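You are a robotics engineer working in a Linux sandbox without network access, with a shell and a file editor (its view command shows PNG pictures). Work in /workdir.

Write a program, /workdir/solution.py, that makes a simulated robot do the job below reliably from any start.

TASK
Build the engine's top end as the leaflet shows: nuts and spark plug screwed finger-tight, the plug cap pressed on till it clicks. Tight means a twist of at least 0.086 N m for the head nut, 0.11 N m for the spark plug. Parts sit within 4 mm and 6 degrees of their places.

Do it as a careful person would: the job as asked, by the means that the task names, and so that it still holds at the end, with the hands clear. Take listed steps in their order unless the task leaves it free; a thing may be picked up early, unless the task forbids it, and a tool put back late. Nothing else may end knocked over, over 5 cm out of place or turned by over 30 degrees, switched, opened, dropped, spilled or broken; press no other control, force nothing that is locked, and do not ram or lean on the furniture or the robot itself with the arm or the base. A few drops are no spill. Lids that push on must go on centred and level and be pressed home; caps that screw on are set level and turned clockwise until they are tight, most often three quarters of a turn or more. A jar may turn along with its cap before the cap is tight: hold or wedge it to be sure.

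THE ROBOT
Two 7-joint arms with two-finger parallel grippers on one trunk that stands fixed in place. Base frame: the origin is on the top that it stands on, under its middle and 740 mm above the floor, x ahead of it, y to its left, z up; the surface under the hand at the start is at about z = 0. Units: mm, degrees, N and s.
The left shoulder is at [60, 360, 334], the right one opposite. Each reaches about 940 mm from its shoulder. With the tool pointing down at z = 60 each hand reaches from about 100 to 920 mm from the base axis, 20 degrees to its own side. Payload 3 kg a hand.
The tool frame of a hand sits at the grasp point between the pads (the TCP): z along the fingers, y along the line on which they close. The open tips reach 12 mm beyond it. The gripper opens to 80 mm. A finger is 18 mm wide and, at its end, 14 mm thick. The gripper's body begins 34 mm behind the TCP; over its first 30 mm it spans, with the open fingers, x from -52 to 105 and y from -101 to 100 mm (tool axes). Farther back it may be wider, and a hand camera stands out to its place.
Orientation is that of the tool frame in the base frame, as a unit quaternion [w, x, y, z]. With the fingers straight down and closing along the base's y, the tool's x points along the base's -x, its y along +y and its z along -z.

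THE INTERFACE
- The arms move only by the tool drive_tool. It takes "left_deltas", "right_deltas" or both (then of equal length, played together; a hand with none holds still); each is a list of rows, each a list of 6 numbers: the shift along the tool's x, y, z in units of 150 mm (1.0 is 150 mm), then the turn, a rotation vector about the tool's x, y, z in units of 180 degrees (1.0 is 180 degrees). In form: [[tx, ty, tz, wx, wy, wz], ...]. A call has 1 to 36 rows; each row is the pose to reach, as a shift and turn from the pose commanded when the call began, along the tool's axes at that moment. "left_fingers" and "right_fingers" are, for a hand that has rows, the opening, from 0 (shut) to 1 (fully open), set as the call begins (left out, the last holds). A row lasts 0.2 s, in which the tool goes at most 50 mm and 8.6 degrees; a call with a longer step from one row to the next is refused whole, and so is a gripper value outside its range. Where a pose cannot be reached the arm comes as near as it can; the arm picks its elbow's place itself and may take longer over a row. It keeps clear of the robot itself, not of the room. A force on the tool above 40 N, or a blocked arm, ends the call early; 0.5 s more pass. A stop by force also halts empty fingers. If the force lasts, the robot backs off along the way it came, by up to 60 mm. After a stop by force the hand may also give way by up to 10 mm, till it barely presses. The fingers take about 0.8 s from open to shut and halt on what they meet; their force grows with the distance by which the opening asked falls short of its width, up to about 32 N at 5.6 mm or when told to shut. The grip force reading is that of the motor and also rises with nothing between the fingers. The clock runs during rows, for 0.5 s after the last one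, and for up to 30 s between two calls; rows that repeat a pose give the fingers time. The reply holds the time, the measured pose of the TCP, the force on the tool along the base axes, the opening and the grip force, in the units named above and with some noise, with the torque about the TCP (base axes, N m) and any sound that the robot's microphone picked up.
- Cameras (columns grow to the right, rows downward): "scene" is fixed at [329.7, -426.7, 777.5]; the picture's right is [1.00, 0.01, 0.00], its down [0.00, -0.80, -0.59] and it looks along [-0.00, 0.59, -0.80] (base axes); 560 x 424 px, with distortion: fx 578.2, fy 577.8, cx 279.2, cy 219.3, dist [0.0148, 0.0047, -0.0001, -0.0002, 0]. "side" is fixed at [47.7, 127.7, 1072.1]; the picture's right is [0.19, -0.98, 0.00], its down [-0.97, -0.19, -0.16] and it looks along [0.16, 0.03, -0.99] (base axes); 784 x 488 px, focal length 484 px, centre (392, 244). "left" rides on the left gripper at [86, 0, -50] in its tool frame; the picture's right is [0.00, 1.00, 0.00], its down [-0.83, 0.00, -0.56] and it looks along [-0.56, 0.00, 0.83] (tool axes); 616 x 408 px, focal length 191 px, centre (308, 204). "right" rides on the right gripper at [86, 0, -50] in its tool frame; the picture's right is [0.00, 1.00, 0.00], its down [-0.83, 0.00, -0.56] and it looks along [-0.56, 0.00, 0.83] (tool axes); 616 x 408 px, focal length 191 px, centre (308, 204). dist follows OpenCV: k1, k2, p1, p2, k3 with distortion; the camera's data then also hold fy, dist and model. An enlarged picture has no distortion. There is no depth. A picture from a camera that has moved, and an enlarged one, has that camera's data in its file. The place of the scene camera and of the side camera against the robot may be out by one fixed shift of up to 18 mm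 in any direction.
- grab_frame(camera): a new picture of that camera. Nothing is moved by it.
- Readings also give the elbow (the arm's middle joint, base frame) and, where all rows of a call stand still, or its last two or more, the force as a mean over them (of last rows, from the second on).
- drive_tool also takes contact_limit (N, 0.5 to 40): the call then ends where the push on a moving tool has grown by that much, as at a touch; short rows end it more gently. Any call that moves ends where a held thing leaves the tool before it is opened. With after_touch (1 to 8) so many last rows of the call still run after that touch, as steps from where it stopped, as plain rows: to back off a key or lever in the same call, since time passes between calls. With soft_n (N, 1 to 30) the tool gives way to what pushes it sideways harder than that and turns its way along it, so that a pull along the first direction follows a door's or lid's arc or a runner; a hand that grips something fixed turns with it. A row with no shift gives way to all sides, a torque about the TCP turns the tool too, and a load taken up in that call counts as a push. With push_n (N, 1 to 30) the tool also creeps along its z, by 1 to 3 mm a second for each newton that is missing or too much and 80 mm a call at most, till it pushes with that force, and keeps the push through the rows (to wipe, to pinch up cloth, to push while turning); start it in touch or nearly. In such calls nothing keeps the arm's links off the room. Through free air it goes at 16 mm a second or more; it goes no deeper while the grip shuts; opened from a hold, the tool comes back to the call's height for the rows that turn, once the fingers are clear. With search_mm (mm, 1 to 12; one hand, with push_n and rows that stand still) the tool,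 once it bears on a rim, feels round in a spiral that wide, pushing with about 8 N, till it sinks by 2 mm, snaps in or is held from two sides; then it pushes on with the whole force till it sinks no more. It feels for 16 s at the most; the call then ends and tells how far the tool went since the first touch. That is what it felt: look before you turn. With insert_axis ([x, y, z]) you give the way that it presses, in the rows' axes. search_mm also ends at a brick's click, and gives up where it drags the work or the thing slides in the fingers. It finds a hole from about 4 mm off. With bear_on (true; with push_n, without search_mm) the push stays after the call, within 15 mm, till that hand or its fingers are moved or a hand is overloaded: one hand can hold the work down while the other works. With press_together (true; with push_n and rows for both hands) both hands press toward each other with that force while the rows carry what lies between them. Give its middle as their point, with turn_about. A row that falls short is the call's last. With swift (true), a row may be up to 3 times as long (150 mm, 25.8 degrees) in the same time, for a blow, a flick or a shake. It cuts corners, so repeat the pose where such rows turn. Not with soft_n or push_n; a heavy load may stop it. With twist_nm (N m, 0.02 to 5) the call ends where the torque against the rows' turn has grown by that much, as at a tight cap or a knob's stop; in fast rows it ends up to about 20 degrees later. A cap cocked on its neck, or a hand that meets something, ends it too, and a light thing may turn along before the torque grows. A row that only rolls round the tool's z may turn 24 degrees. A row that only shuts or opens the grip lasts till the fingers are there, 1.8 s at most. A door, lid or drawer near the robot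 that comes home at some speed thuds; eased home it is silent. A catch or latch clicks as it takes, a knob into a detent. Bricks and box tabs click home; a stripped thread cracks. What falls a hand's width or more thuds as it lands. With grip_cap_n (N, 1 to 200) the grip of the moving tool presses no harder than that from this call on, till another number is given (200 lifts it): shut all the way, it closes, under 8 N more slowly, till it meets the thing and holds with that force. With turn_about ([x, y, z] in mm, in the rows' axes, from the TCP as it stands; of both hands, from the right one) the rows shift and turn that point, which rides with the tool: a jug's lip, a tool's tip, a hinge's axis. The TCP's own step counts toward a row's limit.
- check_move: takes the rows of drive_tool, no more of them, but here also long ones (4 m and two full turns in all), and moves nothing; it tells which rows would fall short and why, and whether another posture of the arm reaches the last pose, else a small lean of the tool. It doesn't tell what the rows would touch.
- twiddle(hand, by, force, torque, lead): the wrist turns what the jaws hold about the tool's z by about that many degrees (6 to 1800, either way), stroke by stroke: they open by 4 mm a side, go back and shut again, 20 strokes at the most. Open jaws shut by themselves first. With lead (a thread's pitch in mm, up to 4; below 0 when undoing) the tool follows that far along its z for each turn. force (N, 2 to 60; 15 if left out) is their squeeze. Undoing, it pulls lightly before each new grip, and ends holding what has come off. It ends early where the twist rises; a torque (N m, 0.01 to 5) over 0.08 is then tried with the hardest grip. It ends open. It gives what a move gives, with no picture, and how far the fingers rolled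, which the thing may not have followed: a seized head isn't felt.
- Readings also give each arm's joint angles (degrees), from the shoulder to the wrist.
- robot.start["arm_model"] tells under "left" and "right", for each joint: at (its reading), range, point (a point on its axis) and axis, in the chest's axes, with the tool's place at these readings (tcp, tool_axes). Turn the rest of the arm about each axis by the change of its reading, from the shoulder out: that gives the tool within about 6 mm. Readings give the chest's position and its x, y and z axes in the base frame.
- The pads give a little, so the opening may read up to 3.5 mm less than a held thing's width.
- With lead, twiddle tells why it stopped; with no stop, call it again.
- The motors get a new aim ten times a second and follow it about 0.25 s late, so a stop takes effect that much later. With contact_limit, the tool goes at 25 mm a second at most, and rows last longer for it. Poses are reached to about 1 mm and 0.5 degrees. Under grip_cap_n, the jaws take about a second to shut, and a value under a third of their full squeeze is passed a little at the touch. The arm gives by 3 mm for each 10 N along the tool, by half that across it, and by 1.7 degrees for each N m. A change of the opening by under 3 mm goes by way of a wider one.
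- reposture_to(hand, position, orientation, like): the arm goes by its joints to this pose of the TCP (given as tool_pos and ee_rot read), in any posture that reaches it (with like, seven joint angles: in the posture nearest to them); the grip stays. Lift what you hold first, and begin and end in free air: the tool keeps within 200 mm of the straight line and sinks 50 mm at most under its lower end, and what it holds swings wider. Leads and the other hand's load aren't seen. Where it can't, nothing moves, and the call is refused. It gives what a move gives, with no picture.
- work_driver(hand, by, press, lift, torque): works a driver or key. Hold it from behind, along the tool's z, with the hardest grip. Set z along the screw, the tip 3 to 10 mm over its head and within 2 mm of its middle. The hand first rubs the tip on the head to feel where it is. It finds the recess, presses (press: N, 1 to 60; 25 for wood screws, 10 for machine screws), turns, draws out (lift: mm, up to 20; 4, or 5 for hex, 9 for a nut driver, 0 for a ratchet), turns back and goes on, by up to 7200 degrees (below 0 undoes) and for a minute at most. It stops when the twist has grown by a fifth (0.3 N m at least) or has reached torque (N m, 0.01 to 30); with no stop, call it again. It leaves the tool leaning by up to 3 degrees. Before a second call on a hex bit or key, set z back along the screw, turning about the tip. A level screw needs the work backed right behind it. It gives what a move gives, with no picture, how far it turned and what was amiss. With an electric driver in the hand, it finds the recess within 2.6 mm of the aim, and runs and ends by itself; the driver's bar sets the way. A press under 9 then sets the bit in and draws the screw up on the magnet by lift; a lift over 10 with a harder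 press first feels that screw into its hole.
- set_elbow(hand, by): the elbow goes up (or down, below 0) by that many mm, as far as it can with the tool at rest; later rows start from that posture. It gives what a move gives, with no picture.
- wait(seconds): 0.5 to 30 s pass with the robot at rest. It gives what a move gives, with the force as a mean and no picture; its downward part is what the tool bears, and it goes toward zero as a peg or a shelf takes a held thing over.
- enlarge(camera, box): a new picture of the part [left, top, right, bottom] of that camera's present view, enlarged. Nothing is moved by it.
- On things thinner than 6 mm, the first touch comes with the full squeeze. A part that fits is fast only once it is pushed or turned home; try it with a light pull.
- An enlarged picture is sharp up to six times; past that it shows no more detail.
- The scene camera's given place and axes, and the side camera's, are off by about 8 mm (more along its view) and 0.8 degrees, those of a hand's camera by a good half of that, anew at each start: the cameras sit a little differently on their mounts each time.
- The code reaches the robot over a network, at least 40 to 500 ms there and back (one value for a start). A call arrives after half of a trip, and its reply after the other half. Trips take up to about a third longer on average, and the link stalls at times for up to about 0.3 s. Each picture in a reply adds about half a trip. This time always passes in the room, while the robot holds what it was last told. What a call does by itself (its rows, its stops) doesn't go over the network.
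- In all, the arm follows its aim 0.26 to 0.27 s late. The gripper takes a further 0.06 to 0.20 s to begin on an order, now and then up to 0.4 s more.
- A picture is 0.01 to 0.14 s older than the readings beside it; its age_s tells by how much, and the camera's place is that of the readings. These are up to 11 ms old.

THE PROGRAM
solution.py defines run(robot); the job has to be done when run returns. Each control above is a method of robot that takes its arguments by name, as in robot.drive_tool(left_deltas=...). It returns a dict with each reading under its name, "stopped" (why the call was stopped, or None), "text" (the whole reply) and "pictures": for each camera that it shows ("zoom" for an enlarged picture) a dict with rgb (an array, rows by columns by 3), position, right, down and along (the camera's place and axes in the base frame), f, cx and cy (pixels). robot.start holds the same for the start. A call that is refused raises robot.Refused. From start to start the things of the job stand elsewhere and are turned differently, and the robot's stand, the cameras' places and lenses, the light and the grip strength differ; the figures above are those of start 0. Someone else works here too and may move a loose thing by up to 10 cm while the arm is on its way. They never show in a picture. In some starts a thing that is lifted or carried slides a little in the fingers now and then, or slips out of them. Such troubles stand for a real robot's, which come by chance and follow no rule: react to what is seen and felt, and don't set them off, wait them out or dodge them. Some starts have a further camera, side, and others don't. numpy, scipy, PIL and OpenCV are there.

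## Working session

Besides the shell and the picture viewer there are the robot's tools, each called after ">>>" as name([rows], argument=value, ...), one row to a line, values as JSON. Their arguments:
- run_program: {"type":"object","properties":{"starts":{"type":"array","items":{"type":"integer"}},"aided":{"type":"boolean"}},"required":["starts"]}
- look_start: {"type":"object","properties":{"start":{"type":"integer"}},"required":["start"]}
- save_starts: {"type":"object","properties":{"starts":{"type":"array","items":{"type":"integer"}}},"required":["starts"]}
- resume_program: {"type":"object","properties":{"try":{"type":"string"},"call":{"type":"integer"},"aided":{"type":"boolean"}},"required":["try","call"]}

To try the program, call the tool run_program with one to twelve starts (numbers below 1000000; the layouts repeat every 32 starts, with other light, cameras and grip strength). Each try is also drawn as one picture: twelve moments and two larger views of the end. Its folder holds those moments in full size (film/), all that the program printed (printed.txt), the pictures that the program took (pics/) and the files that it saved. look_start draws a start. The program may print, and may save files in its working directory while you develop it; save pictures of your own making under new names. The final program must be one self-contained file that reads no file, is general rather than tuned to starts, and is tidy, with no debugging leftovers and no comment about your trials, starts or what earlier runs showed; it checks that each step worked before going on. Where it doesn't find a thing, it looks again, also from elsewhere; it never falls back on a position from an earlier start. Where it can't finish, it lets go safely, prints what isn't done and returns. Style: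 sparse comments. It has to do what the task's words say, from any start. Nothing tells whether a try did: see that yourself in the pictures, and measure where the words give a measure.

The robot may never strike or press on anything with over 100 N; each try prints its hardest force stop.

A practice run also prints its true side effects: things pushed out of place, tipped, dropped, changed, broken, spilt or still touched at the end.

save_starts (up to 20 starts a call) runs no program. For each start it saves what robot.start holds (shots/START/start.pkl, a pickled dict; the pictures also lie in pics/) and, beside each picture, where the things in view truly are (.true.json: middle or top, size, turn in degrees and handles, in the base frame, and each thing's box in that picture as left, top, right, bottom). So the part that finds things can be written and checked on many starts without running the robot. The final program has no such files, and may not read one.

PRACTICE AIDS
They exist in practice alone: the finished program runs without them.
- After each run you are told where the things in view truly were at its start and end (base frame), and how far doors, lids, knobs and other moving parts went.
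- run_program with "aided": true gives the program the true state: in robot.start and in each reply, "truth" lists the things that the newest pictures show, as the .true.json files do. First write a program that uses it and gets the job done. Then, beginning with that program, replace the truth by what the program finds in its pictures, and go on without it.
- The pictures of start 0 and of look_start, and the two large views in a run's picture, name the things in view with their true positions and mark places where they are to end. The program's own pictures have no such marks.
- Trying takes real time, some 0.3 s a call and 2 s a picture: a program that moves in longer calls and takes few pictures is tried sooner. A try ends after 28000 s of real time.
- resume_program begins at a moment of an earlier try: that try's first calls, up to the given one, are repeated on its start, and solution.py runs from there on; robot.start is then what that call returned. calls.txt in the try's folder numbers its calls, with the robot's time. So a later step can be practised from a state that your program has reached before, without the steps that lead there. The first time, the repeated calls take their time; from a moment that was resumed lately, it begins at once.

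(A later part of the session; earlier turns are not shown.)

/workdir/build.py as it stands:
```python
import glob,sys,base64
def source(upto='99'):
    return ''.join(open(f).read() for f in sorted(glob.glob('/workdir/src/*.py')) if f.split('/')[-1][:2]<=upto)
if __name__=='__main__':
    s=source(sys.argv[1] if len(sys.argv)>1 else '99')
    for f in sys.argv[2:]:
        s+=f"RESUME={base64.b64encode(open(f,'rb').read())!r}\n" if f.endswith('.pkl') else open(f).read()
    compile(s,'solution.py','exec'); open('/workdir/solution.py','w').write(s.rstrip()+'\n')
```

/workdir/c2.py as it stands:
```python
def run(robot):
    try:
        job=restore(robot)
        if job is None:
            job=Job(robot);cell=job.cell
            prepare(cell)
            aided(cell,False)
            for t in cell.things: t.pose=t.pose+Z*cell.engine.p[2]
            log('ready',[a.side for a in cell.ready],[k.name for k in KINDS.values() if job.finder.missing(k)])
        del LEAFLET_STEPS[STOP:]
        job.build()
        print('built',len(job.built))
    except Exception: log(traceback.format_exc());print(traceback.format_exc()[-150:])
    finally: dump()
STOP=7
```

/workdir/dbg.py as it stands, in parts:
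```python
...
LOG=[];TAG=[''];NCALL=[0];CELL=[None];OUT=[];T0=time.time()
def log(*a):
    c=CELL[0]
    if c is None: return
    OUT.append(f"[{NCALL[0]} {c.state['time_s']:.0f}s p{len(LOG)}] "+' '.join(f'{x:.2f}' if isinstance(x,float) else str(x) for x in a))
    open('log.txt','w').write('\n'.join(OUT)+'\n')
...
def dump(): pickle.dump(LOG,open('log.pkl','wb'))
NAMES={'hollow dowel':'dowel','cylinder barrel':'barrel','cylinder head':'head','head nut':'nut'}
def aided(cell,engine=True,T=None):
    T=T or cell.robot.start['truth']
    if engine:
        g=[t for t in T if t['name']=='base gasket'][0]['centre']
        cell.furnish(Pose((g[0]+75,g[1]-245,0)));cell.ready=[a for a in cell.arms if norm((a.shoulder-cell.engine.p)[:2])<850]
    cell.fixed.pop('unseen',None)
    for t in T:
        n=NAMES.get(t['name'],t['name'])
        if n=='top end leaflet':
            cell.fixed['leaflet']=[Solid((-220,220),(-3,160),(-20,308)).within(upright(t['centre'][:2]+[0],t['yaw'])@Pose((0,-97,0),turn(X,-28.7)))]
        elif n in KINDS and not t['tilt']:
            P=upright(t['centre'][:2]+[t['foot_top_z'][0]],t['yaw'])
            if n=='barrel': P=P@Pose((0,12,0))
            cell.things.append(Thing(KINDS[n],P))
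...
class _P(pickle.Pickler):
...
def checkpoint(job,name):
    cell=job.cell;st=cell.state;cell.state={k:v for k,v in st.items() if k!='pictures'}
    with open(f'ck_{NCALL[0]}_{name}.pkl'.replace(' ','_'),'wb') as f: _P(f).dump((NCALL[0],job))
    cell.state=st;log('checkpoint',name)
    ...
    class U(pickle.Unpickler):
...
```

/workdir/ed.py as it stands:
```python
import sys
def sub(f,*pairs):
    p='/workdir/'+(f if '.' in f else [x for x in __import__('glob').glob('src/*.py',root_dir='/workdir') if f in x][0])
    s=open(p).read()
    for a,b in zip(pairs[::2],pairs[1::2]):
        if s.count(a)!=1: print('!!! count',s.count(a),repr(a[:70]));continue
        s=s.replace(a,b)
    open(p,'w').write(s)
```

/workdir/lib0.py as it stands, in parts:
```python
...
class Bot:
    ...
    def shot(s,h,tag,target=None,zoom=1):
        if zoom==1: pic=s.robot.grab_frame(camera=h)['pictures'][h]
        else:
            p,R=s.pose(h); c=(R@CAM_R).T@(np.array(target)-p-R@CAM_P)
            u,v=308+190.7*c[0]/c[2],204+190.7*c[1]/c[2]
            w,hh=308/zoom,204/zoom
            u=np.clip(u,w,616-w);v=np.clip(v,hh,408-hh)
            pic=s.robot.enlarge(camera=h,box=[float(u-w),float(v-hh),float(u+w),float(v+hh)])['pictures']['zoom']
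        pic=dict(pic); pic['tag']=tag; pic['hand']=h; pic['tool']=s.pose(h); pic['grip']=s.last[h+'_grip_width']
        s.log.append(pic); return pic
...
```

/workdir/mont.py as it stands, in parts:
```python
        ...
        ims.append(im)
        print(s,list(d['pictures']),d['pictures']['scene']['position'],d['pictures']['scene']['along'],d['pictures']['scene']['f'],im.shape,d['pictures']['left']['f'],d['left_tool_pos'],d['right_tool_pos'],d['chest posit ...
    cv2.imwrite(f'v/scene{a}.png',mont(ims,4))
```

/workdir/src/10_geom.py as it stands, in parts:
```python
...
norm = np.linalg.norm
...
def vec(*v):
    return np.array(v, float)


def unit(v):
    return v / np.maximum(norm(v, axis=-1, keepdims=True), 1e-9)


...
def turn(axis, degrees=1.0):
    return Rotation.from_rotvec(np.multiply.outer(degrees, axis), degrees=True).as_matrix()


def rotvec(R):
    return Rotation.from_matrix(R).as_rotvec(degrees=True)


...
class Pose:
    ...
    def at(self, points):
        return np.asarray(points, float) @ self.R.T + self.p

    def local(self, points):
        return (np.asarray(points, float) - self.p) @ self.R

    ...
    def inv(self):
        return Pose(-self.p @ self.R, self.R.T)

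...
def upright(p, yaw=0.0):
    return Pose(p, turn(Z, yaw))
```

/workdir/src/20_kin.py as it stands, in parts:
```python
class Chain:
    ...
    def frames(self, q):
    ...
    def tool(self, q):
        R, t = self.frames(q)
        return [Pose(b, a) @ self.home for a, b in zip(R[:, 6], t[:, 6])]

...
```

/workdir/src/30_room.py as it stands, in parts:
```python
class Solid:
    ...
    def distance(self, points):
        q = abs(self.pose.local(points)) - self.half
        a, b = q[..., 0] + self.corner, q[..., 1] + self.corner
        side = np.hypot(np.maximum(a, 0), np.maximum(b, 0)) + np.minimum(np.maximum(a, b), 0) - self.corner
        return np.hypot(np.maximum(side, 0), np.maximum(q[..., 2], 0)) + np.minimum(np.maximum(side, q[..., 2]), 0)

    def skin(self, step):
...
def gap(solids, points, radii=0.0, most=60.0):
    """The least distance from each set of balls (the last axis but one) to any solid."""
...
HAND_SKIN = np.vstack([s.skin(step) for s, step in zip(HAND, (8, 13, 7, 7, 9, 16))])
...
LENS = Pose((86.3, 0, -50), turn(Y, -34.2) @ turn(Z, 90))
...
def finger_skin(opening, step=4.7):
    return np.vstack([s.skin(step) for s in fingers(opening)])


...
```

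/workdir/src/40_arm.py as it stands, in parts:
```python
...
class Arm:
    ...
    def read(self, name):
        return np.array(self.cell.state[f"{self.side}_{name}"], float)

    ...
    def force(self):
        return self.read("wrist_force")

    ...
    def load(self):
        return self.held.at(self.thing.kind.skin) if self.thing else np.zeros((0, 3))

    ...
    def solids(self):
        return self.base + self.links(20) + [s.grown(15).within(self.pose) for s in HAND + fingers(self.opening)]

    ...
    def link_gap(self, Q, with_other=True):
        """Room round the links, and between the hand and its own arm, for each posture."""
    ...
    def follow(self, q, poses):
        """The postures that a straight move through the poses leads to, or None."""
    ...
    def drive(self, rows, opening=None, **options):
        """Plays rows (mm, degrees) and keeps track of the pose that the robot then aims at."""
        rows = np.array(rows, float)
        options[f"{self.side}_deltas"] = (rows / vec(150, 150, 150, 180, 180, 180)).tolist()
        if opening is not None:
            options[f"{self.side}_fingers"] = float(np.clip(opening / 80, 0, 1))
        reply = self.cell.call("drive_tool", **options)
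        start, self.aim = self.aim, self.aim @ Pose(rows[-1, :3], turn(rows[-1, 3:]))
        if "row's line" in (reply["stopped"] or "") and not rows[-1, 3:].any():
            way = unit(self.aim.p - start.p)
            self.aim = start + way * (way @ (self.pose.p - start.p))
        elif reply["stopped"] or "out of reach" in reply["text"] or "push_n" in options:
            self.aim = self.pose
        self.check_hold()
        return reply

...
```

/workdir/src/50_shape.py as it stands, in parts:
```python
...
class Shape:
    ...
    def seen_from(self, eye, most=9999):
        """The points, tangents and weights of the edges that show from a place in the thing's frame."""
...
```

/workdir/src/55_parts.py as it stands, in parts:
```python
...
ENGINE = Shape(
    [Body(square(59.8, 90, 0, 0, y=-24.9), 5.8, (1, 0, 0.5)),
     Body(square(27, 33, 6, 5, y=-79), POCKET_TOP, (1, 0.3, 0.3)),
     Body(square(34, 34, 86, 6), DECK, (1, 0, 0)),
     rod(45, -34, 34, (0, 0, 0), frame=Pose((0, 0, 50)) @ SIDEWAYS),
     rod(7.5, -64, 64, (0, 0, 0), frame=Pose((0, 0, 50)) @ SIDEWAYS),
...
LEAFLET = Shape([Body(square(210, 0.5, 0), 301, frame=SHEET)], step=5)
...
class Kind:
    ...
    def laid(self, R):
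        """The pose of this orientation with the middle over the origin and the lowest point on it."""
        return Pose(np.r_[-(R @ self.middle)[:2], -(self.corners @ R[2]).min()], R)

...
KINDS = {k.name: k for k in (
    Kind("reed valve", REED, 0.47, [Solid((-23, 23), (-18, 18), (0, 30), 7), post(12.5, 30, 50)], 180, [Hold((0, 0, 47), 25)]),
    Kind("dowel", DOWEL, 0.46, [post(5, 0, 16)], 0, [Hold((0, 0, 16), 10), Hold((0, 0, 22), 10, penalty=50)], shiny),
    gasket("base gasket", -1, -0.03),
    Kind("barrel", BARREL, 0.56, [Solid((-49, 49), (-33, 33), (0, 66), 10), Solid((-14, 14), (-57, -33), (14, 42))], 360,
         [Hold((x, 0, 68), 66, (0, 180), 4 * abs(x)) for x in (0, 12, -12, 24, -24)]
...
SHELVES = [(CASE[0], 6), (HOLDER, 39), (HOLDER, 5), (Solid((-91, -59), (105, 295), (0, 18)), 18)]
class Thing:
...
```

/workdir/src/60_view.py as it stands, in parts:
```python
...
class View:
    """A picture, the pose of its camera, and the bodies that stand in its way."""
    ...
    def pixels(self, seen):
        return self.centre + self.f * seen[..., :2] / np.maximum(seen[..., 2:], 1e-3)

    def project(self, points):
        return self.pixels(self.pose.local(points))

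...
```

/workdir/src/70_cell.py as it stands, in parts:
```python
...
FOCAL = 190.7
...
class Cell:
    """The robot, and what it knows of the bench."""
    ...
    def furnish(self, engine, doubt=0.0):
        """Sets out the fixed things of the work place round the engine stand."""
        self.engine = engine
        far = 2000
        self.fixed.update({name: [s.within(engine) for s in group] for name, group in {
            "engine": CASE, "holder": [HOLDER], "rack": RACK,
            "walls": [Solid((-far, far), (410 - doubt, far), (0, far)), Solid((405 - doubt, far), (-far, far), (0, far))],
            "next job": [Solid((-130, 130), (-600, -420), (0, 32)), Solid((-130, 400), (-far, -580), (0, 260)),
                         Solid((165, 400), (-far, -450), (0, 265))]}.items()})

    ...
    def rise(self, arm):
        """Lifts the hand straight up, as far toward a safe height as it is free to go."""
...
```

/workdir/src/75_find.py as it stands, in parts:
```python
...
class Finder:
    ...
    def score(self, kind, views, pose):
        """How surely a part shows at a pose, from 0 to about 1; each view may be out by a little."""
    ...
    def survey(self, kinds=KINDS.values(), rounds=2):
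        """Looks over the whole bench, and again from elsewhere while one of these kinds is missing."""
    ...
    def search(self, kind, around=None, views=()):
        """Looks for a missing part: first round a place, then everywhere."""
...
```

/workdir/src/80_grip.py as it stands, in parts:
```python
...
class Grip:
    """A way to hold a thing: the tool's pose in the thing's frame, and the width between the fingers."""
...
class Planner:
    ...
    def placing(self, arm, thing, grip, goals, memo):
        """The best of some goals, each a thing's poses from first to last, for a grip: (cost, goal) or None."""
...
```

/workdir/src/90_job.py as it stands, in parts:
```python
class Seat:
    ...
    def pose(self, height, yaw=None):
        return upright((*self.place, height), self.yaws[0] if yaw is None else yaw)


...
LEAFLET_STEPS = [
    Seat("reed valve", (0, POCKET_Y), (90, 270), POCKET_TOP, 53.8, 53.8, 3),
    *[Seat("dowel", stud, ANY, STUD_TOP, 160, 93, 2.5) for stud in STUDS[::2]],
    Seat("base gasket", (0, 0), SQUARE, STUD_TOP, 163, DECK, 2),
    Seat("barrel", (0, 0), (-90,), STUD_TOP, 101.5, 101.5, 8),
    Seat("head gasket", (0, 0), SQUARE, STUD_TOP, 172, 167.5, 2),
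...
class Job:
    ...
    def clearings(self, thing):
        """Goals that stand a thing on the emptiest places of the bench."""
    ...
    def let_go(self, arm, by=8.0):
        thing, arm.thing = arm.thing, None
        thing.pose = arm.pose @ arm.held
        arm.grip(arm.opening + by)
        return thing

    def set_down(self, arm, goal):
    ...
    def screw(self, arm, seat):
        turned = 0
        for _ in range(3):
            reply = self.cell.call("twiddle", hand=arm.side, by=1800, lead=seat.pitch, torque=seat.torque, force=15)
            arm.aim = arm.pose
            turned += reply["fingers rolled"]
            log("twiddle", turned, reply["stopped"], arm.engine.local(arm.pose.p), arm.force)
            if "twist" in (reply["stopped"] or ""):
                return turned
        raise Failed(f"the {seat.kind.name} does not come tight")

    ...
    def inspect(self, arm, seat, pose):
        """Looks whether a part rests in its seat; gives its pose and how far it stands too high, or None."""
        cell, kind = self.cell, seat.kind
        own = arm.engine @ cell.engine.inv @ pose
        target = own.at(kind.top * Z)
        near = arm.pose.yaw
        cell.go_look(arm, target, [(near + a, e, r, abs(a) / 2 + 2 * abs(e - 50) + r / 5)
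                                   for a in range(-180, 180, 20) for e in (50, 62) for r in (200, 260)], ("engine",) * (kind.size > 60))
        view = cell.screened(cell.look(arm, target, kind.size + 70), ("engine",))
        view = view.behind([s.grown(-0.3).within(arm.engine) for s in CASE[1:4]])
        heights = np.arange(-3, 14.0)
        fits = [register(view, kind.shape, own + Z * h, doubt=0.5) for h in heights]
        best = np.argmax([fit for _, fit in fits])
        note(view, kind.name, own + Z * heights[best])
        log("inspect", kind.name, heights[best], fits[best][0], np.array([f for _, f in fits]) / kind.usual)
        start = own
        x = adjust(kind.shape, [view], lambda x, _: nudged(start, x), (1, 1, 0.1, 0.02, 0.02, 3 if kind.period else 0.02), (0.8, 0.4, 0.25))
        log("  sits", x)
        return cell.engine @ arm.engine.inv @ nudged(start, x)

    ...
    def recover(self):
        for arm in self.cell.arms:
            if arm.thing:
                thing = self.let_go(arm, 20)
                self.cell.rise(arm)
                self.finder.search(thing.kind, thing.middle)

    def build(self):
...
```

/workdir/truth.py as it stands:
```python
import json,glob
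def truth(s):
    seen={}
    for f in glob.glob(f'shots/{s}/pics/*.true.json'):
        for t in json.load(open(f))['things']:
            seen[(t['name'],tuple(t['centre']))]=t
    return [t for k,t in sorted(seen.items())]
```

>>> run_program(starts=[0,12,2], aided=true)

```text
start 0: the program ran to its end; ended at 93 s after 69 calls; force stops 0; side effects: none; picture: runs/022_start0/film.png
truly, at the start (base frame, mm): hollow dowel middle [92.0, 183.0, 8.0], turned 31.0 degrees; hollow dowel middle [128.0, -33.0, 8.0], turned 69.0 degrees; base gasket middle [245.0, 400.0, 19.0], turned -90.0 degrees; head gasket middle [245.0, 300.0, 19.0], turned -90.0 degrees; cylinder barrel middle [239.0, 516.0, 33.0], turned -159.0 degrees; cylinder head middle [402.0, 352.0, 12.0], turned 76.0 degrees; reed valve middle [167.0, 38.0, 25.0], turned 95.0 degrees; head nut middle [427.0, 130.0, 9.0], turned 156.0 degrees; head nut middle [298.0, -20.0, 9.0], turned -155.0 degrees; head nut middle [207.0, -15.0, 9.0], turned -167.0 degrees; head nut middle [265.0, -132.0, 9.0], turned -38.0 degrees; spark plug middle [402.0, 225.0, 36.0], turned -83.0 degrees; plug cap middle [284.0, 28.0, 25.0], turned 165.0 degrees; top end leaflet middle [598.0, 147.0, 133.0], turned -88.0 degrees
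truly, at the end (base frame, mm): hollow dowel middle [92.0, 183.0, 8.0], turned 31.0 degrees; hollow dowel middle [128.0, -33.0, 8.0], turned 69.0 degrees; base gasket middle [245.0, 400.0, 19.0], turned -90.0 degrees; head gasket middle [245.0, 300.0, 19.0], turned -90.0 degrees; cylinder barrel middle [239.0, 516.0, 33.0], turned -159.0 degrees; cylinder head middle [402.0, 352.0, 12.0], turned 76.0 degrees; reed valve middle [320.0, 70.0, 79.0], turned -90.0 degrees; head nut middle [427.0, 130.0, 9.0], turned 156.0 degrees; head nut middle [298.0, -20.0, 9.0], turned -155.0 degrees; head nut middle [207.0, -15.0, 9.0], turned -167.0 degrees; head nut middle [265.0, -132.0, 9.0], turned -38.0 degrees; spark plug middle [402.0, 225.0, 36.0], turned -83.0 degrees; plug cap middle [284.0, 28.0, 25.0], turned 165.0 degrees; top end leaflet middle [598.0, 147.0, 133.0], turned -88.0 degrees
                                                    ~~~~~~~~~~~~^~~~~~~~~~~~~~~~~~
TypeError: can't multiply sequence by non-int of type 'numpy.bool'

start 12: the program ran to its end; ended at 102 s after 69 calls; force stops 0; side effects: none; picture: runs/022_start12/film.png
truly, at the start (base frame, mm): hollow dowel middle [252.0, -76.0, 8.0], turned -24.0 degrees; hollow dowel middle [439.0, -205.0, 8.0], turned 25.0 degrees; base gasket middle [245.0, 400.0, 19.0], turned -90.0 degrees; head gasket middle [245.0, 300.0, 19.0], turned -90.0 degrees; cylinder barrel middle [407.0, 289.0, 33.0], turned -179.0 degrees; cylinder head middle [419.0, 479.0, 12.0], turned 141.0 degrees; reed valve middle [199.0, -29.0, 25.0], turned -58.0 degrees; head nut middle [369.0, 26.0, 9.0], turned -115.0 degrees; head nut middle [328.0, -73.0, 9.0], turned -157.0 degrees; head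 nut middle [413.0, 64.0, 9.0], turned -148.0 degrees; head nut middle [189.0, -94.0, 9.0], turned 36.0 degrees; spark plug middle [203.0, 87.0, 36.0], turned -166.0 degrees; plug cap middle [443.0, 105.0, 25.0], turned 136.0 degrees; top end leaflet middle [601.0, 126.0, 133.0], turned -98.0 degrees
truly, at the end (base frame, mm): hollow dowel middle [252.0, -76.0, 8.0], turned -24.0 degrees; hollow dowel middle [439.0, -205.0, 8.0], turned 25.0 degrees; base gasket middle [245.0, 400.0, 19.0], turned -90.0 degrees; head gasket middle [245.0, 300.0, 19.0], turned -90.0 degrees; cylinder barrel middle [407.0, 289.0, 33.0], turned -179.0 degrees; cylinder head middle [419.0, 479.0, 12.0], turned 141.0 degrees; reed valve middle [320.0, 70.0, 79.0], turned -90.0 degrees; head nut middle [369.0, 26.0, 9.0], turned -115.0 degrees; head nut middle [328.0, -73.0, 9.0], turned -157.0 degrees; head nut middle [413.0, 64.0, 9.0], turned -148.0 degrees; head nut middle [189.0, -94.0, 9.0], turned 36.0 degrees; spark plug middle [203.0, 87.0, 36.0], turned -166.0 degrees; plug cap middle [443.0, 105.0, 25.0], turned 136.0 degrees; top end leaflet middle [601.0, 126.0, 133.0], turned -98.0 degrees
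                                                    ~~~~~~~~~~~~^~~~~~~~~~~~~~~~~~
TypeError: can't multiply sequence by non-int of type 'numpy.bool'

start 2: the program ran to its end; ended at 100 s after 70 calls; force stops 0; side effects: none; picture: runs/022_start2/film.png
truly, at the start (base frame, mm): hollow dowel middle [209.0, 142.0, 8.0], turned -69.0 degrees; hollow dowel middle [420.0, 93.0, 8.0], turned 122.0 degrees; base gasket middle [245.0, 400.0, 19.0], turned -90.0 degrees; head gasket middle [245.0, 300.0, 19.0], turned -90.0 degrees; cylinder barrel middle [392.0, 305.0, 33.0], turned -74.0 degrees; cylinder head middle [358.0, 444.0, 12.0], turned -25.0 degrees; reed valve middle [77.0, -189.0, 25.0], turned -17.0 degrees; head nut middle [225.0, 26.0, 9.0], turned -32.0 degrees; head nut middle [192.0, -198.0, 9.0], turned 111.0 degrees; head nut middle [236.0, -231.0, 9.0], turned 16.0 degrees; head nut middle [162.0, 53.0, 9.0], turned 130.0 degrees; spark plug middle [338.0, -67.0, 36.0], turned -43.0 degrees; plug cap middle [425.0, 39.0, 25.0], turned -132.0 degrees; top end leaflet middle [592.0, 76.0, 133.0], turned -96.0 degrees
truly, at the end (base frame, mm): hollow dowel middle [209.0, 142.0, 8.0], turned -69.0 degrees; hollow dowel middle [420.0, 93.0, 8.0], turned 122.0 degrees; base gasket middle [245.0, 400.0, 19.0], turned -90.0 degrees; head gasket middle [245.0, 300.0, 19.0], turned -90.0 degrees; cylinder barrel middle [392.0, 305.0, 33.0], turned -74.0 degrees; cylinder head middle [358.0, 444.0, 12.0], turned -25.0 degrees; reed valve middle [320.0, 70.0, 79.0], turned -90.0 degrees; head nut middle [225.0, 26.0, 9.0], turned -32.0 degrees; head nut middle [192.0, -198.0, 9.0], turned 111.0 degrees; head nut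 middle [236.0, -231.0, 9.0], turned 16.0 degrees; head nut middle [162.0, 53.0, 9.0], turned 130.0 degrees; spark plug middle [338.0, -67.0, 36.0], turned -43.0 degrees; plug cap middle [425.0, 39.0, 25.0], turned -132.0 degrees; top end leaflet middle [592.0, 76.0, 133.0], turned -96.0 degrees
                                                    ~~~~~~~~~~~~^~~~~~~~~~~~~~~~~~
TypeError: can't multiply sequence by non-int of type 'numpy.bool'
```

```bash
cd /workdir && python3 - <<'E'
from ed import sub
sub('75_','int(kind.size)','int(kind.size)') if 0 else None
sub('90_','self.planner.barred += [(arm, tool)] * int(blocked)','self.planner.barred += [(arm, tool)] * int(blocked)')
E
grep -n -B6 TypeError runs/022_start0/log.txt | tail -8; grep -v "^ \|Trace\|TypeErr" runs/022_start0/log.txt | cut -c1-200
cat > mock.py <<'E'
"""Kinematic stand-in for the robot: catches Python errors and planning faults offline."""
import sys,os,pickle
os.environ['OMP_NUM_THREADS']='1'
from build import source
from truth import truth
exec(source('99'));exec(open('/workdir/dbg.py').read())
COL={'reed valve':(40,40,45),'base gasket':(60,140,80),'head gasket':(210,110,40),'barrel':(60,60,65),'plug cap':(200,40,40),'spark plug':(230,230,225)}
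class Mock:
    class Refused(Exception): pass
    def __init__(s,n,events=None):
        s.start=pickle.load(open(f'/workdir/shots/{n}/start.pkl','rb'));s.start['truth']=T=truth(n)
        s.w=Cell(s);aided(s.w);s.st={k:v for k,v in s.start.items() if k!='pictures'};s.w.state=s.st;s.held={};s.events=events or {}
        for t in T:
            if t['tilt']:
                k=KINDS[NAMES.get(t['name'],t['name'])];P=k.laid(turn(Z,t['yaw'])@turn(Y,t['tilt']))
                s.w.things.append(Thing(k,P+np.r_[t['centre'][:2],t['foot_top_z'][0]]))
            if t['name']=='top end leaflet': s.leaf=upright(t['centre'][:2]+[0],t['yaw'])@Pose((0,-97,0))
        s.n=0
    def put(s,a,q):
        P=a.chain.tool(q)[0];d=a.side
        s.st.update({d+'_joint angles':q,d+'_tool_pos':P.p,d+'_ee_rot':np.roll(Rotation.from_matrix(P.R).as_quat(),1)})
        if d in s.held: s.held[d][0].pose=P@s.held[d][1]
    def arm(s,d): return s.w.arms[d=='right']
    def reply(s,**k):
        s.st['time_s']+=1
        return dict(s.st,**{'stopped':None,'text':'','pictures':{},**k})
    def floor(s,t,free=False):
        p=s.w.engine.local(t.pose.p)
        for seat in LEAFLET_STEPS:
            if seat.kind is t.kind and norm(p[:2]-seat.place)<3 and p[2]>45: return seat.stop if seat.pitch else seat.rest
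        z=t.pose.p[2]-t.pose.at(t.kind.corners)[:,2].min()
        return z+max([h for sh,h in SHELVES[:1] if sh.distance(p*vec(1,1,0)+Z)<0]+[0])
    def clash(s,a,what):
        P=a.pose;sk=[x[0] for x in s.held.values()]
        g=gap(s.w.solids(sk+['next job','leaflet']),P.at(np.vstack([HAND_SKIN,finger_skin(a.opening+1.5)]))[None])[0];l=a.link_gap(a.q[None],False)[0]
        if g<-1.5 or l<-3: log('MOCK clash',what,a.side,g,l,P.p)
    def drive_tool(s,contact_limit=None,**k):
        d='left' if 'left_deltas' in k else 'right';a=s.arm(d);rows=np.array(k[d+'_deltas'])*vec(150,150,150,180,180,180);out={}
        steps=np.diff(np.vstack([np.zeros(6),rows]),axis=0)
        if len(rows)>36 or norm(steps[:,:3],axis=1).max()>50.01 or (norm(steps[:,3:],axis=1)>np.where(norm(steps[:,3:5],axis=1)<.01,24,8.6)).any(): raise s.Refused('rows')
        if d+'_fingers' in k:
            w=80*k[d+'_fingers']
            if d in s.held and w>a.opening: s.drop(d)
            if w<1 and d not in s.held:
                for t in s.w.things:
                    pts=a.pose.local(np.vstack([x.skin(2) for x in t.solids()]));m=(abs(pts[:,0])<9)&(pts[:,2]<12)&(pts[:,2]>-8)&(abs(pts[:,1])<a.opening/2+1)
                    if m.any():
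                        w=np.ptp(pts[m,1]);t.pose=t.pose-a.pose.R[:,1]*(pts[m,1].max()-w/2);s.held[d]=(t,a.pose.inv@t.pose)
                        w=min((h.width for h in t.kind.holds),key=lambda x:abs(x-w));break
            s.st[d+'_grip_width']=a.opening if d in s.held and w<1 else w
        start=a.aim;F=np.zeros(3)
        for r in rows:
            P=a.aim=start@Pose(r[:3],turn(r[3:]))
            if d in s.held:
                t,h=s.held[d];deep=s.floor(Thing(t.kind,P@h))-(P@h).p[2]
                if 0<deep<25: P=P+Z*deep;F=Z*2*deep
                if t.kind.name=='plug cap' and deep>4 and deep<25 and P.p[2]>200: out['heard']='snap'
            path=a.follow(a.q,[a.pose,P])
            if path is None: out['text']='out of reach';a.aim=a.pose;break
            s.put(a,path[-1])
            if contact_limit and F[2]-a.force[2]>contact_limit: out['stopped']="as much as was asked row's line";a.aim=P;F=F*.5;break
        s.clash(a,'drive');s.st[d+'_wrist_force']=F
        if d in s.held and a.pose.p[2]>150 and s.events.get(s.held[d][0].kind.name):
            t=s.held[d][0];R=s.events.pop(t.kind.name);s.held.pop(d);s.st[d+'_grip_width']=0;t.pose=t.kind.laid(R)+s.w.engine.at((-60,-220,0));log('MOCK slip')
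        return s.reply(**out)
    def drop(s,d):
        t=s.held.pop(d)[0];t.pose=t.pose+Z*(s.floor(t)-t.pose.p[2])
    def reposture_to(s,hand,position,orientation,like):
        a=s.arm(hand);s.put(a,np.array(like));a.aim=a.pose;s.clash(a,'travel');return s.reply()
    def twiddle(s,hand,**k):
        a=s.arm(hand)
        if hand in s.held: s.drop(hand)
        t=min(s.w.things,key=lambda t:norm(t.middle-a.pose.p));t.pose=t.pose-6*Z;s.put(a,a.follow(a.q,[a.pose,a.pose-6*Z])[-1]);a.aim=a.pose;s.st[hand+'_grip_width']=20
        return s.reply(stopped='the twist rose',**{'fingers rolled':1800})
    def wait(s,seconds): return s.reply()
    def grab_frame(s,camera): return s.reply(pictures={camera:s.render(camera,(0,0,616,408))})
    def enlarge(s,camera,box): return s.reply(pictures={'zoom':s.render(camera,box)})
    def render(s,camera,box):
        C=s.arm(camera).pose@LENS;k=616/(box[2]-box[0])
        pic=dict(position=C.p,right=C.R[:,0],down=C.R[:,1],along=C.R[:,2],f=FOCAL*k,cx=(308-box[0])*k,cy=(204-box[1])*k,rgb=np.full((408,616,3),110,'u1'))
        v=View(pic);faces=[]
        items=[(t.kind.shape,t.pose,COL.get(t.kind.name,(190,190,190))) for t in s.w.things]+[(ENGINE,s.w.engine,(160,160,165)),(LEAFLET,s.leaf,(240,240,230))]
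        for sh,P,c in items:
            e=P.local(C.p);c=np.array(c)
            for b in sh.bodies:
                n=len(b.low);polys=[np.array([b.low[i],b.low[(i+1)%n],b.high[(i+1)%n],b.high[i]]) for i in range(n)]+[b.high,b.low]
                for poly,nm,o in zip(polys,b.normals,b.offsets):
                    if nm@e>o: faces.append((P.at(poly),c*(.6+.4*(P.R@nm)@unit(vec(.4,.3,.8)))))
        zb=np.zeros((408,616),'f4');im=pic['rgb'];U,W=np.meshgrid((np.arange(616)-v.centre[0])/v.f,(np.arange(408)-v.centre[1])/v.f)
        for poly,c in faces:
            q=C.local(poly)
            if q[:,2].min()<10: continue
            uv=v.pixels(q);x0,y0=np.maximum(uv.min(0)-1,0).astype(int);x1,y1=np.minimum(uv.max(0)+2,(616,408)).astype(int)
            if x1<=x0 or y1<=y0: continue
            m=np.zeros((y1-y0,x1-x0),'u1');cv2.fillConvexPoly(m,np.int32((uv-(x0,y0))*16),1,cv2.LINE_8,4)
            nm=np.cross(q[1]-q[0],q[len(q)//2+(len(q)>4)]-q[0]) if len(q)>4 else np.cross(q[1]-q[0],q[2]-q[0]);S=np.s_[y0:y1,x0:x1];z=(nm[0]*U[S]+nm[1]*W[S]+nm[2])/(nm@q[0]+1e-9)
            m=(m>0)&(z>zb[S]);zb[S][m]=z[m];im[S][m]=c
        for sh,P,c in items:
            pts,tn,w=sh.seen_from(P.local(C.p));q=C.local(P.at(pts));uv=v.pixels(q).round().astype(int);ok=(uv>=0).all(1)&(uv<(616,408)).all(1)&(q[:,2]>10)
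            ok[ok]=q[ok,2]<1/np.maximum(zb[uv[ok,1],uv[ok,0]],1e-6)+3
            for a,b in zip(v.project(P.at(pts[ok]-tn[ok]*.7)),v.project(P.at(pts[ok]+tn[ok]*.7))): cv2.line(im,np.int32(a*16).tolist(),np.int32(b*16).tolist(),(np.array(c)*.4+(90 if c[0]<70 and c[1]<70 else 0)).tolist(),1,cv2.LINE_AA,4)
        return pic
def play(n,events=None,stop=99,survey=False):
    os.makedirs(f'/workdir/m/{n}',exist_ok=True);os.chdir('/workdir');rb=Mock(n,events);os.chdir(f'/workdir/m/{n}');OUT.clear();LOG.clear();NCALL[0]=0
    for f in os.listdir('.'): os.remove(f)
    job=Job(rb);cell=job.cell;aided(cell);CELL[0]=cell;t=time.time()
    cell.things=[] if survey else [Thing(x.kind,x.pose) for x in rb.w.things]
    for a in cell.arms: a.engine=cell.engine
    try:
        if survey: job.finder.survey()
        job.build()
    except Exception: print(traceback.format_exc()[-900:])
    print(n,'built',len(job.built),'calls',NCALL[0],f'{time.time()-t:.0f}s','clashes',sum('MOCK clash' in l for l in OUT),'takes',sum('] take' in l for l in OUT),flush=True);dump()
if __name__=='__main__':
    for n in sys.argv[1:]: play(int(n))
E
sed -i 's/("engine",) \* (kind.size > 60))/("engine",) * int(kind.size > 60))/' src/90_job.py; time python3 mock.py 0; cut -c1-200 m/0/log.txt | tail -30
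```

```text
23-  File "solution.py", line 1568, in mount
24-    thing.pose = self.inspect(arm, seat, Pose(np.r_[goal[0].p[:2], cell.engine.p[2] + seat.rest], goal[0].R))
25-                 ~~~~~~~~~~~~^^^^^^^^^^^^^^^^^^^^^^^^^^^^^^^^^^^^^^^^^^^^^^^^^^^^^^^^^^^^^^^^^^^^^^^^^^^^^^^^
26-  File "solution.py", line 1533, in inspect
27-    for a in range(-180, 180, 20) for e in (50, 62) for r in (200, 260)], ("engine",) * (kind.size > 60))
28-                                                                          ~~~~~~~~~~~~^~~~~~~~~~~~~~~~~~
29:TypeError: can't multiply sequence by non-int of type 'numpy.bool'
[35 46s p10] ready ['left', 'right'] []
[35 46s p10] checkpoint 0
[35 46s p10] ===== reed valve real 52 cpu 8
[35 46s p10] take reed valve right 0 [ 0.  0. 47.] 39 [-152.53 -117.1     0.  ] 0.00
[40 56s p11] confirm reed valve [1.01 1.01] [-0.36 -0.06 -0.02]
[49 64s p12] confirm reed valve [1.] [-0.03  0.07  0.2 ]
[55 70s p12] before [-0.51 -0.05 47.7 ]
[56 70s p12] gripped 23.40 [0.6 0.5 0.2] [-0.55 -0.14 47.7 ]
[62 82s p13] in hand [-0.18 -0.09 -1.06 -0.32 -0.7  -0.23] 1.24 23.40
[62 82s p13] host [-0.03 -0.18 -0.17] 0.63 [0. 0. 0.]
[67 90s p13] lowered 0 2.02 [0. 0. 2.] [ -0.41   0.83 -22.18] [ 0.5 -1.5  0. ]
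[69 92s p13] truth [(' valve', 0.0, -85.0, 80.0, -90.0, 0)]

the right hand fell short of [320.  70. 133.]
no hand gets at the reed valve
no hand gets at the reed valve
0 built 0 calls 120 401s clashes 0 takes 3
[0 0s p0] checkpoint 0
[0 0s p0] ===== reed valve real 0 cpu 1
[0 0s p0] take reed valve right 0 [ 0.  0. 47.] 39 [-153. -117.    0.] 0.00
[3 3s p0] NOTE drive_tool None ['out of reach']
[3 3s p0] the right hand fell short of [167.  38. 117.]
[3 3s p0] take reed valve right 0 [ 0.  0. 47.] 39 [-153. -117.    0.] 0.00
[8 8s p0] NOTE drive_tool None ['out of reach']
[8 8s p0] the right hand fell short of [167.  38. 117.]
[8 8s p0] take reed valve right 0 [ 0.  0. 47.] 39 [-153. -117.    0.] 0.00
[11 11s p1] confirm reed valve [1.18 1.18] [ 0.03 -0.23 -0.36]
[15 15s p2] confirm reed valve [1.38] [ 0.02 -0.33 -0.17]
[16 16s p2] before [ 0.    0.   46.98]
[17 17s p2] gripped 25.00 [0. 0. 0.] [ 0.    0.   46.98]
[22 22s p2] NOTE drive_tool None ['out of reach']
[22 22s p2] FAILED the right hand fell short of [320.  70. 133.]
[22 22s p2] truth [(' valve', -153.0, -117.0, 25.0, 95.0, 0)]
[120 120s p16] checkpoint 0
[120 120s p16] ===== reed valve real 401 cpu 456
[120 120s p16] FAILED no hand gets at the reed valve
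[120 120s p16] truth [(' valve', -153.0, -117.0, 25.0, 95.0, 0)]
[120 120s p16] checkpoint 0
[120 120s p16] ===== reed valve real 401 cpu 456
[120 120s p16] FAILED no hand gets at the reed valve
[120 120s p16] truth [(' valve', -153.0, -117.0, 25.0, 95.0, 0)]
real	6m42.023s
user	7m18.115s
sys	0m18.055s
```

```bash
cd /workdir && python3 - <<'E'
from ed import sub
sub('mock.py','''            path=a.follow(a.q,[a.pose,P])
            if path is None: out['text']='out of reach';a.aim=a.pose;break
            s.put(a,path[-1])
''','''            q=ik(a,P)
            if q is None: out['text']='out of reach';a.aim=a.pose;break
            s.put(a,q)
''','s.put(a,a.follow(a.q,[a.pose,a.pose-6*Z])[-1])','s.put(a,ik(a,a.pose-6*Z))',
'class Mock:','''def ik(a,P):
    c=a.chain;q=a.q
    for _ in range(25):
        R,t=c.frames(q);R,t=R[0],t[0];T=Pose(t[6],R[6])@c.home
        e=np.r_[P.p-T.p,200*np.radians(rotvec(P.R@T.R.T))]
        if norm(e)<.02: return q
        ax=np.einsum('kij,kj->ki',R,c.axes);pt=np.einsum('kij,kj->ki',R,c.points)+t
        J=np.c_[np.cross(ax,T.p-pt),200*ax].T
        J=J*np.sqrt(W:=np.clip(np.minimum(q-c.limits[:,0],c.limits[:,1]-q)/8,.01,1))
        q=np.clip(q+np.sqrt(W)*np.degrees(J.T@np.linalg.solve(J@J.T+20*np.eye(6),e)),*c.limits.T)
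    return q if norm(e)<2 else None
class Mock:''')
sub('90_','''            if arm.thing:
                thing = self.let_go(arm, 20)
                self.cell.rise(arm)
                self.finder.search(thing.kind, thing.middle)
''','''            if arm.thing and arm.opening < 0.5 * arm.width:
                thing, arm.thing = arm.thing, None
                self.finder.search(thing.kind, arm.pose.p)
            elif arm.thing:
                self.cell.rise(arm)
                choice = self.planner.placing(arm, arm.thing, Grip(arm.held.inv, arm.width, 0, 80), self.clearings(arm.thing), {})
                self.set_down(arm, choice[1] if choice else [arm.thing.pose + Z * h for h in (40, 0)])
''')
E
(timeout 500 python3 mock.py 0 > m0.txt 2>&1 &) ; timeout 500 python3 mock.py 12; sleep 5; cat m0.txt; cut -c1-200 m/0/log.txt | tail -30
```

```text
the nut could not be picked up
the nut could not be picked up
the nut could not be picked up
12 built 7 calls 616 180s clashes 3 takes 32
[487 487s p78] take nut right 0 [ 0.  0. 17.] 27 [-113.02 -170.     -0.51] 0.00
[492 492s p79] confirm nut [0.46 0.46] [ 0.32  0.05 -0.  ]
[500 500s p81] take nut right 0 [ 0.  0. 17.] 27 [ -21.99 -174.99   -0.51] 0.00
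[505 505s p82] confirm nut [0.47 0.47] [-0.01  0.3   0.  ]
[513 513s p84] take nut right 0 [ 0.  0. 17.] 27 [-112.99 -170.03   -0.51] 0.00
[518 518s p85] confirm nut [0.46 0.46] [ 0.3   0.09 -0.  ]
[528 528s p87] take nut right 0 [ 0.  0. 17.] 27 [ -21.99 -175.05   -0.51] 0.00
[535 535s p88] confirm nut [0.47 0.47] [ 0.01  0.35 -0.  ]
[543 543s p90] take nut right 0 [-0.  0. 17.] 27 [-113.   -169.96   -0.51] 0.00
[548 548s p91] confirm nut [0.47 0.47] [0.31 0.01 0.  ]
[558 558s p93] take nut right 0 [-0.  0. 17.] 27 [ -21.93 -174.99   -0.51] 0.00
[566 566s p94] confirm nut [0.46 0.46] [-0.06  0.3  -0.  ]
[575 575s p96] take nut right 0 [ 0. -0. 17.] 27 [-112.97 -170.     -0.51] 0.00
[581 581s p97] confirm nut [0.46 0.46] [0.28 0.06 0.  ]
[590 590s p99] FAILED the nut could not be picked up
[590 590s p99] truth [('ad nut', -113.0, -170.0, 9.0, -167.0, 0), ('ad nut', -55.0, -287.0, 9.0, -38.0, 0), ('ad nut', -22.0, -175.0, 9.0, -155.0, 0), ('ad nut', 107.0, -25.0, 9.0, 156.0, 0)]
[590 590s p99] checkpoint 9
[590 590s p99] ===== nut real 153 cpu 151
[590 590s p99] take nut right 0 [-0.  0. 17.] 27 [ -21.97 -174.95   -0.51] 0.00
[596 596s p100] confirm nut [0.47 0.47] [-0.01  0.25  0.  ]
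[604 604s p102] take nut right 0 [ 0.  0. 17.] 27 [-112.93 -169.98   -0.51] 0.00
[609 609s p103] confirm nut [0.46 0.47] [0.24 0.04 0.  ]
[617 617s p105] take nut right 0 [ 0. -0. 17.] 27 [ -22.02 -175.     -0.51] 0.00
[622 622s p106] confirm nut [0.46 0.46] [ 0.03  0.31 -0.  ]
[630 630s p108] take nut right 0 [ 0.  0. 17.] 27 [-112.96 -170.05   -0.51] 0.00
[635 635s p109] confirm nut [0.47 0.47] [ 0.27  0.1  -0.  ]
[649 649s p112] take nut right 0 [ 0. -0. 17.] 27 [ -22.01 -175.05   -0.51] 0.00
[655 655s p113] confirm nut [0.47 0.47] [ 0.03  0.34 -0.  ]
[663 663s p115] take nut right 0 [ 0.  0. 17.] 27 [-113.   -170.06   -0.51] 0.00
[668 668s p116] confirm nut [0.47 0.47] [ 0.31  0.11 -0.  ]
```

```bash
cd /workdir && grep -h "MOCK" m/12/log.txt m/0/log.txt | cut -c1-150; python3 - <<'E'
from ed import sub
sub('75_','def score(self, kind, views, pose):','def score(self, kind, views, pose, known=False):','likely = kind.looks(','likely = known or kind.looks(',
'scores = [self.score(kind, views, pose) for pose in poses]','scores = [self.score(kind, views, pose, True) for pose in poses]')
E
(timeout 900 python3 mock.py 0 > m0.txt 2>&1 &); python3 build.py 99 dbg.py c2.py
```

```text
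[1 0s p0] MOCK clash drive right -6.80 -5.81 [ 678.8 -149.   435. ]
[172 171s p27] MOCK clash drive right -2.76 37.35 [319.92 154.59 163.47]
[219 218s p34] MOCK clash drive left 6.63 -15.99 [444.27 458.9  255.  ]
[139 138s p17] MOCK clash drive left -11.45 38.33 [275.43 517.11  69.44]
[140 139s p17] MOCK clash drive left -11.45 38.33 [275.43 517.11  69.44]
[142 141s p18] MOCK clash drive left -11.28 38.35 [275.66 517.    69.61]
[158 157s p19] MOCK clash drive left -11.28 57.15 [ 167.11 -119.43   69.78]
[181 180s p22] MOCK clash drive left -2.85 31.79 [319.96 154.79 163.5 ]
```

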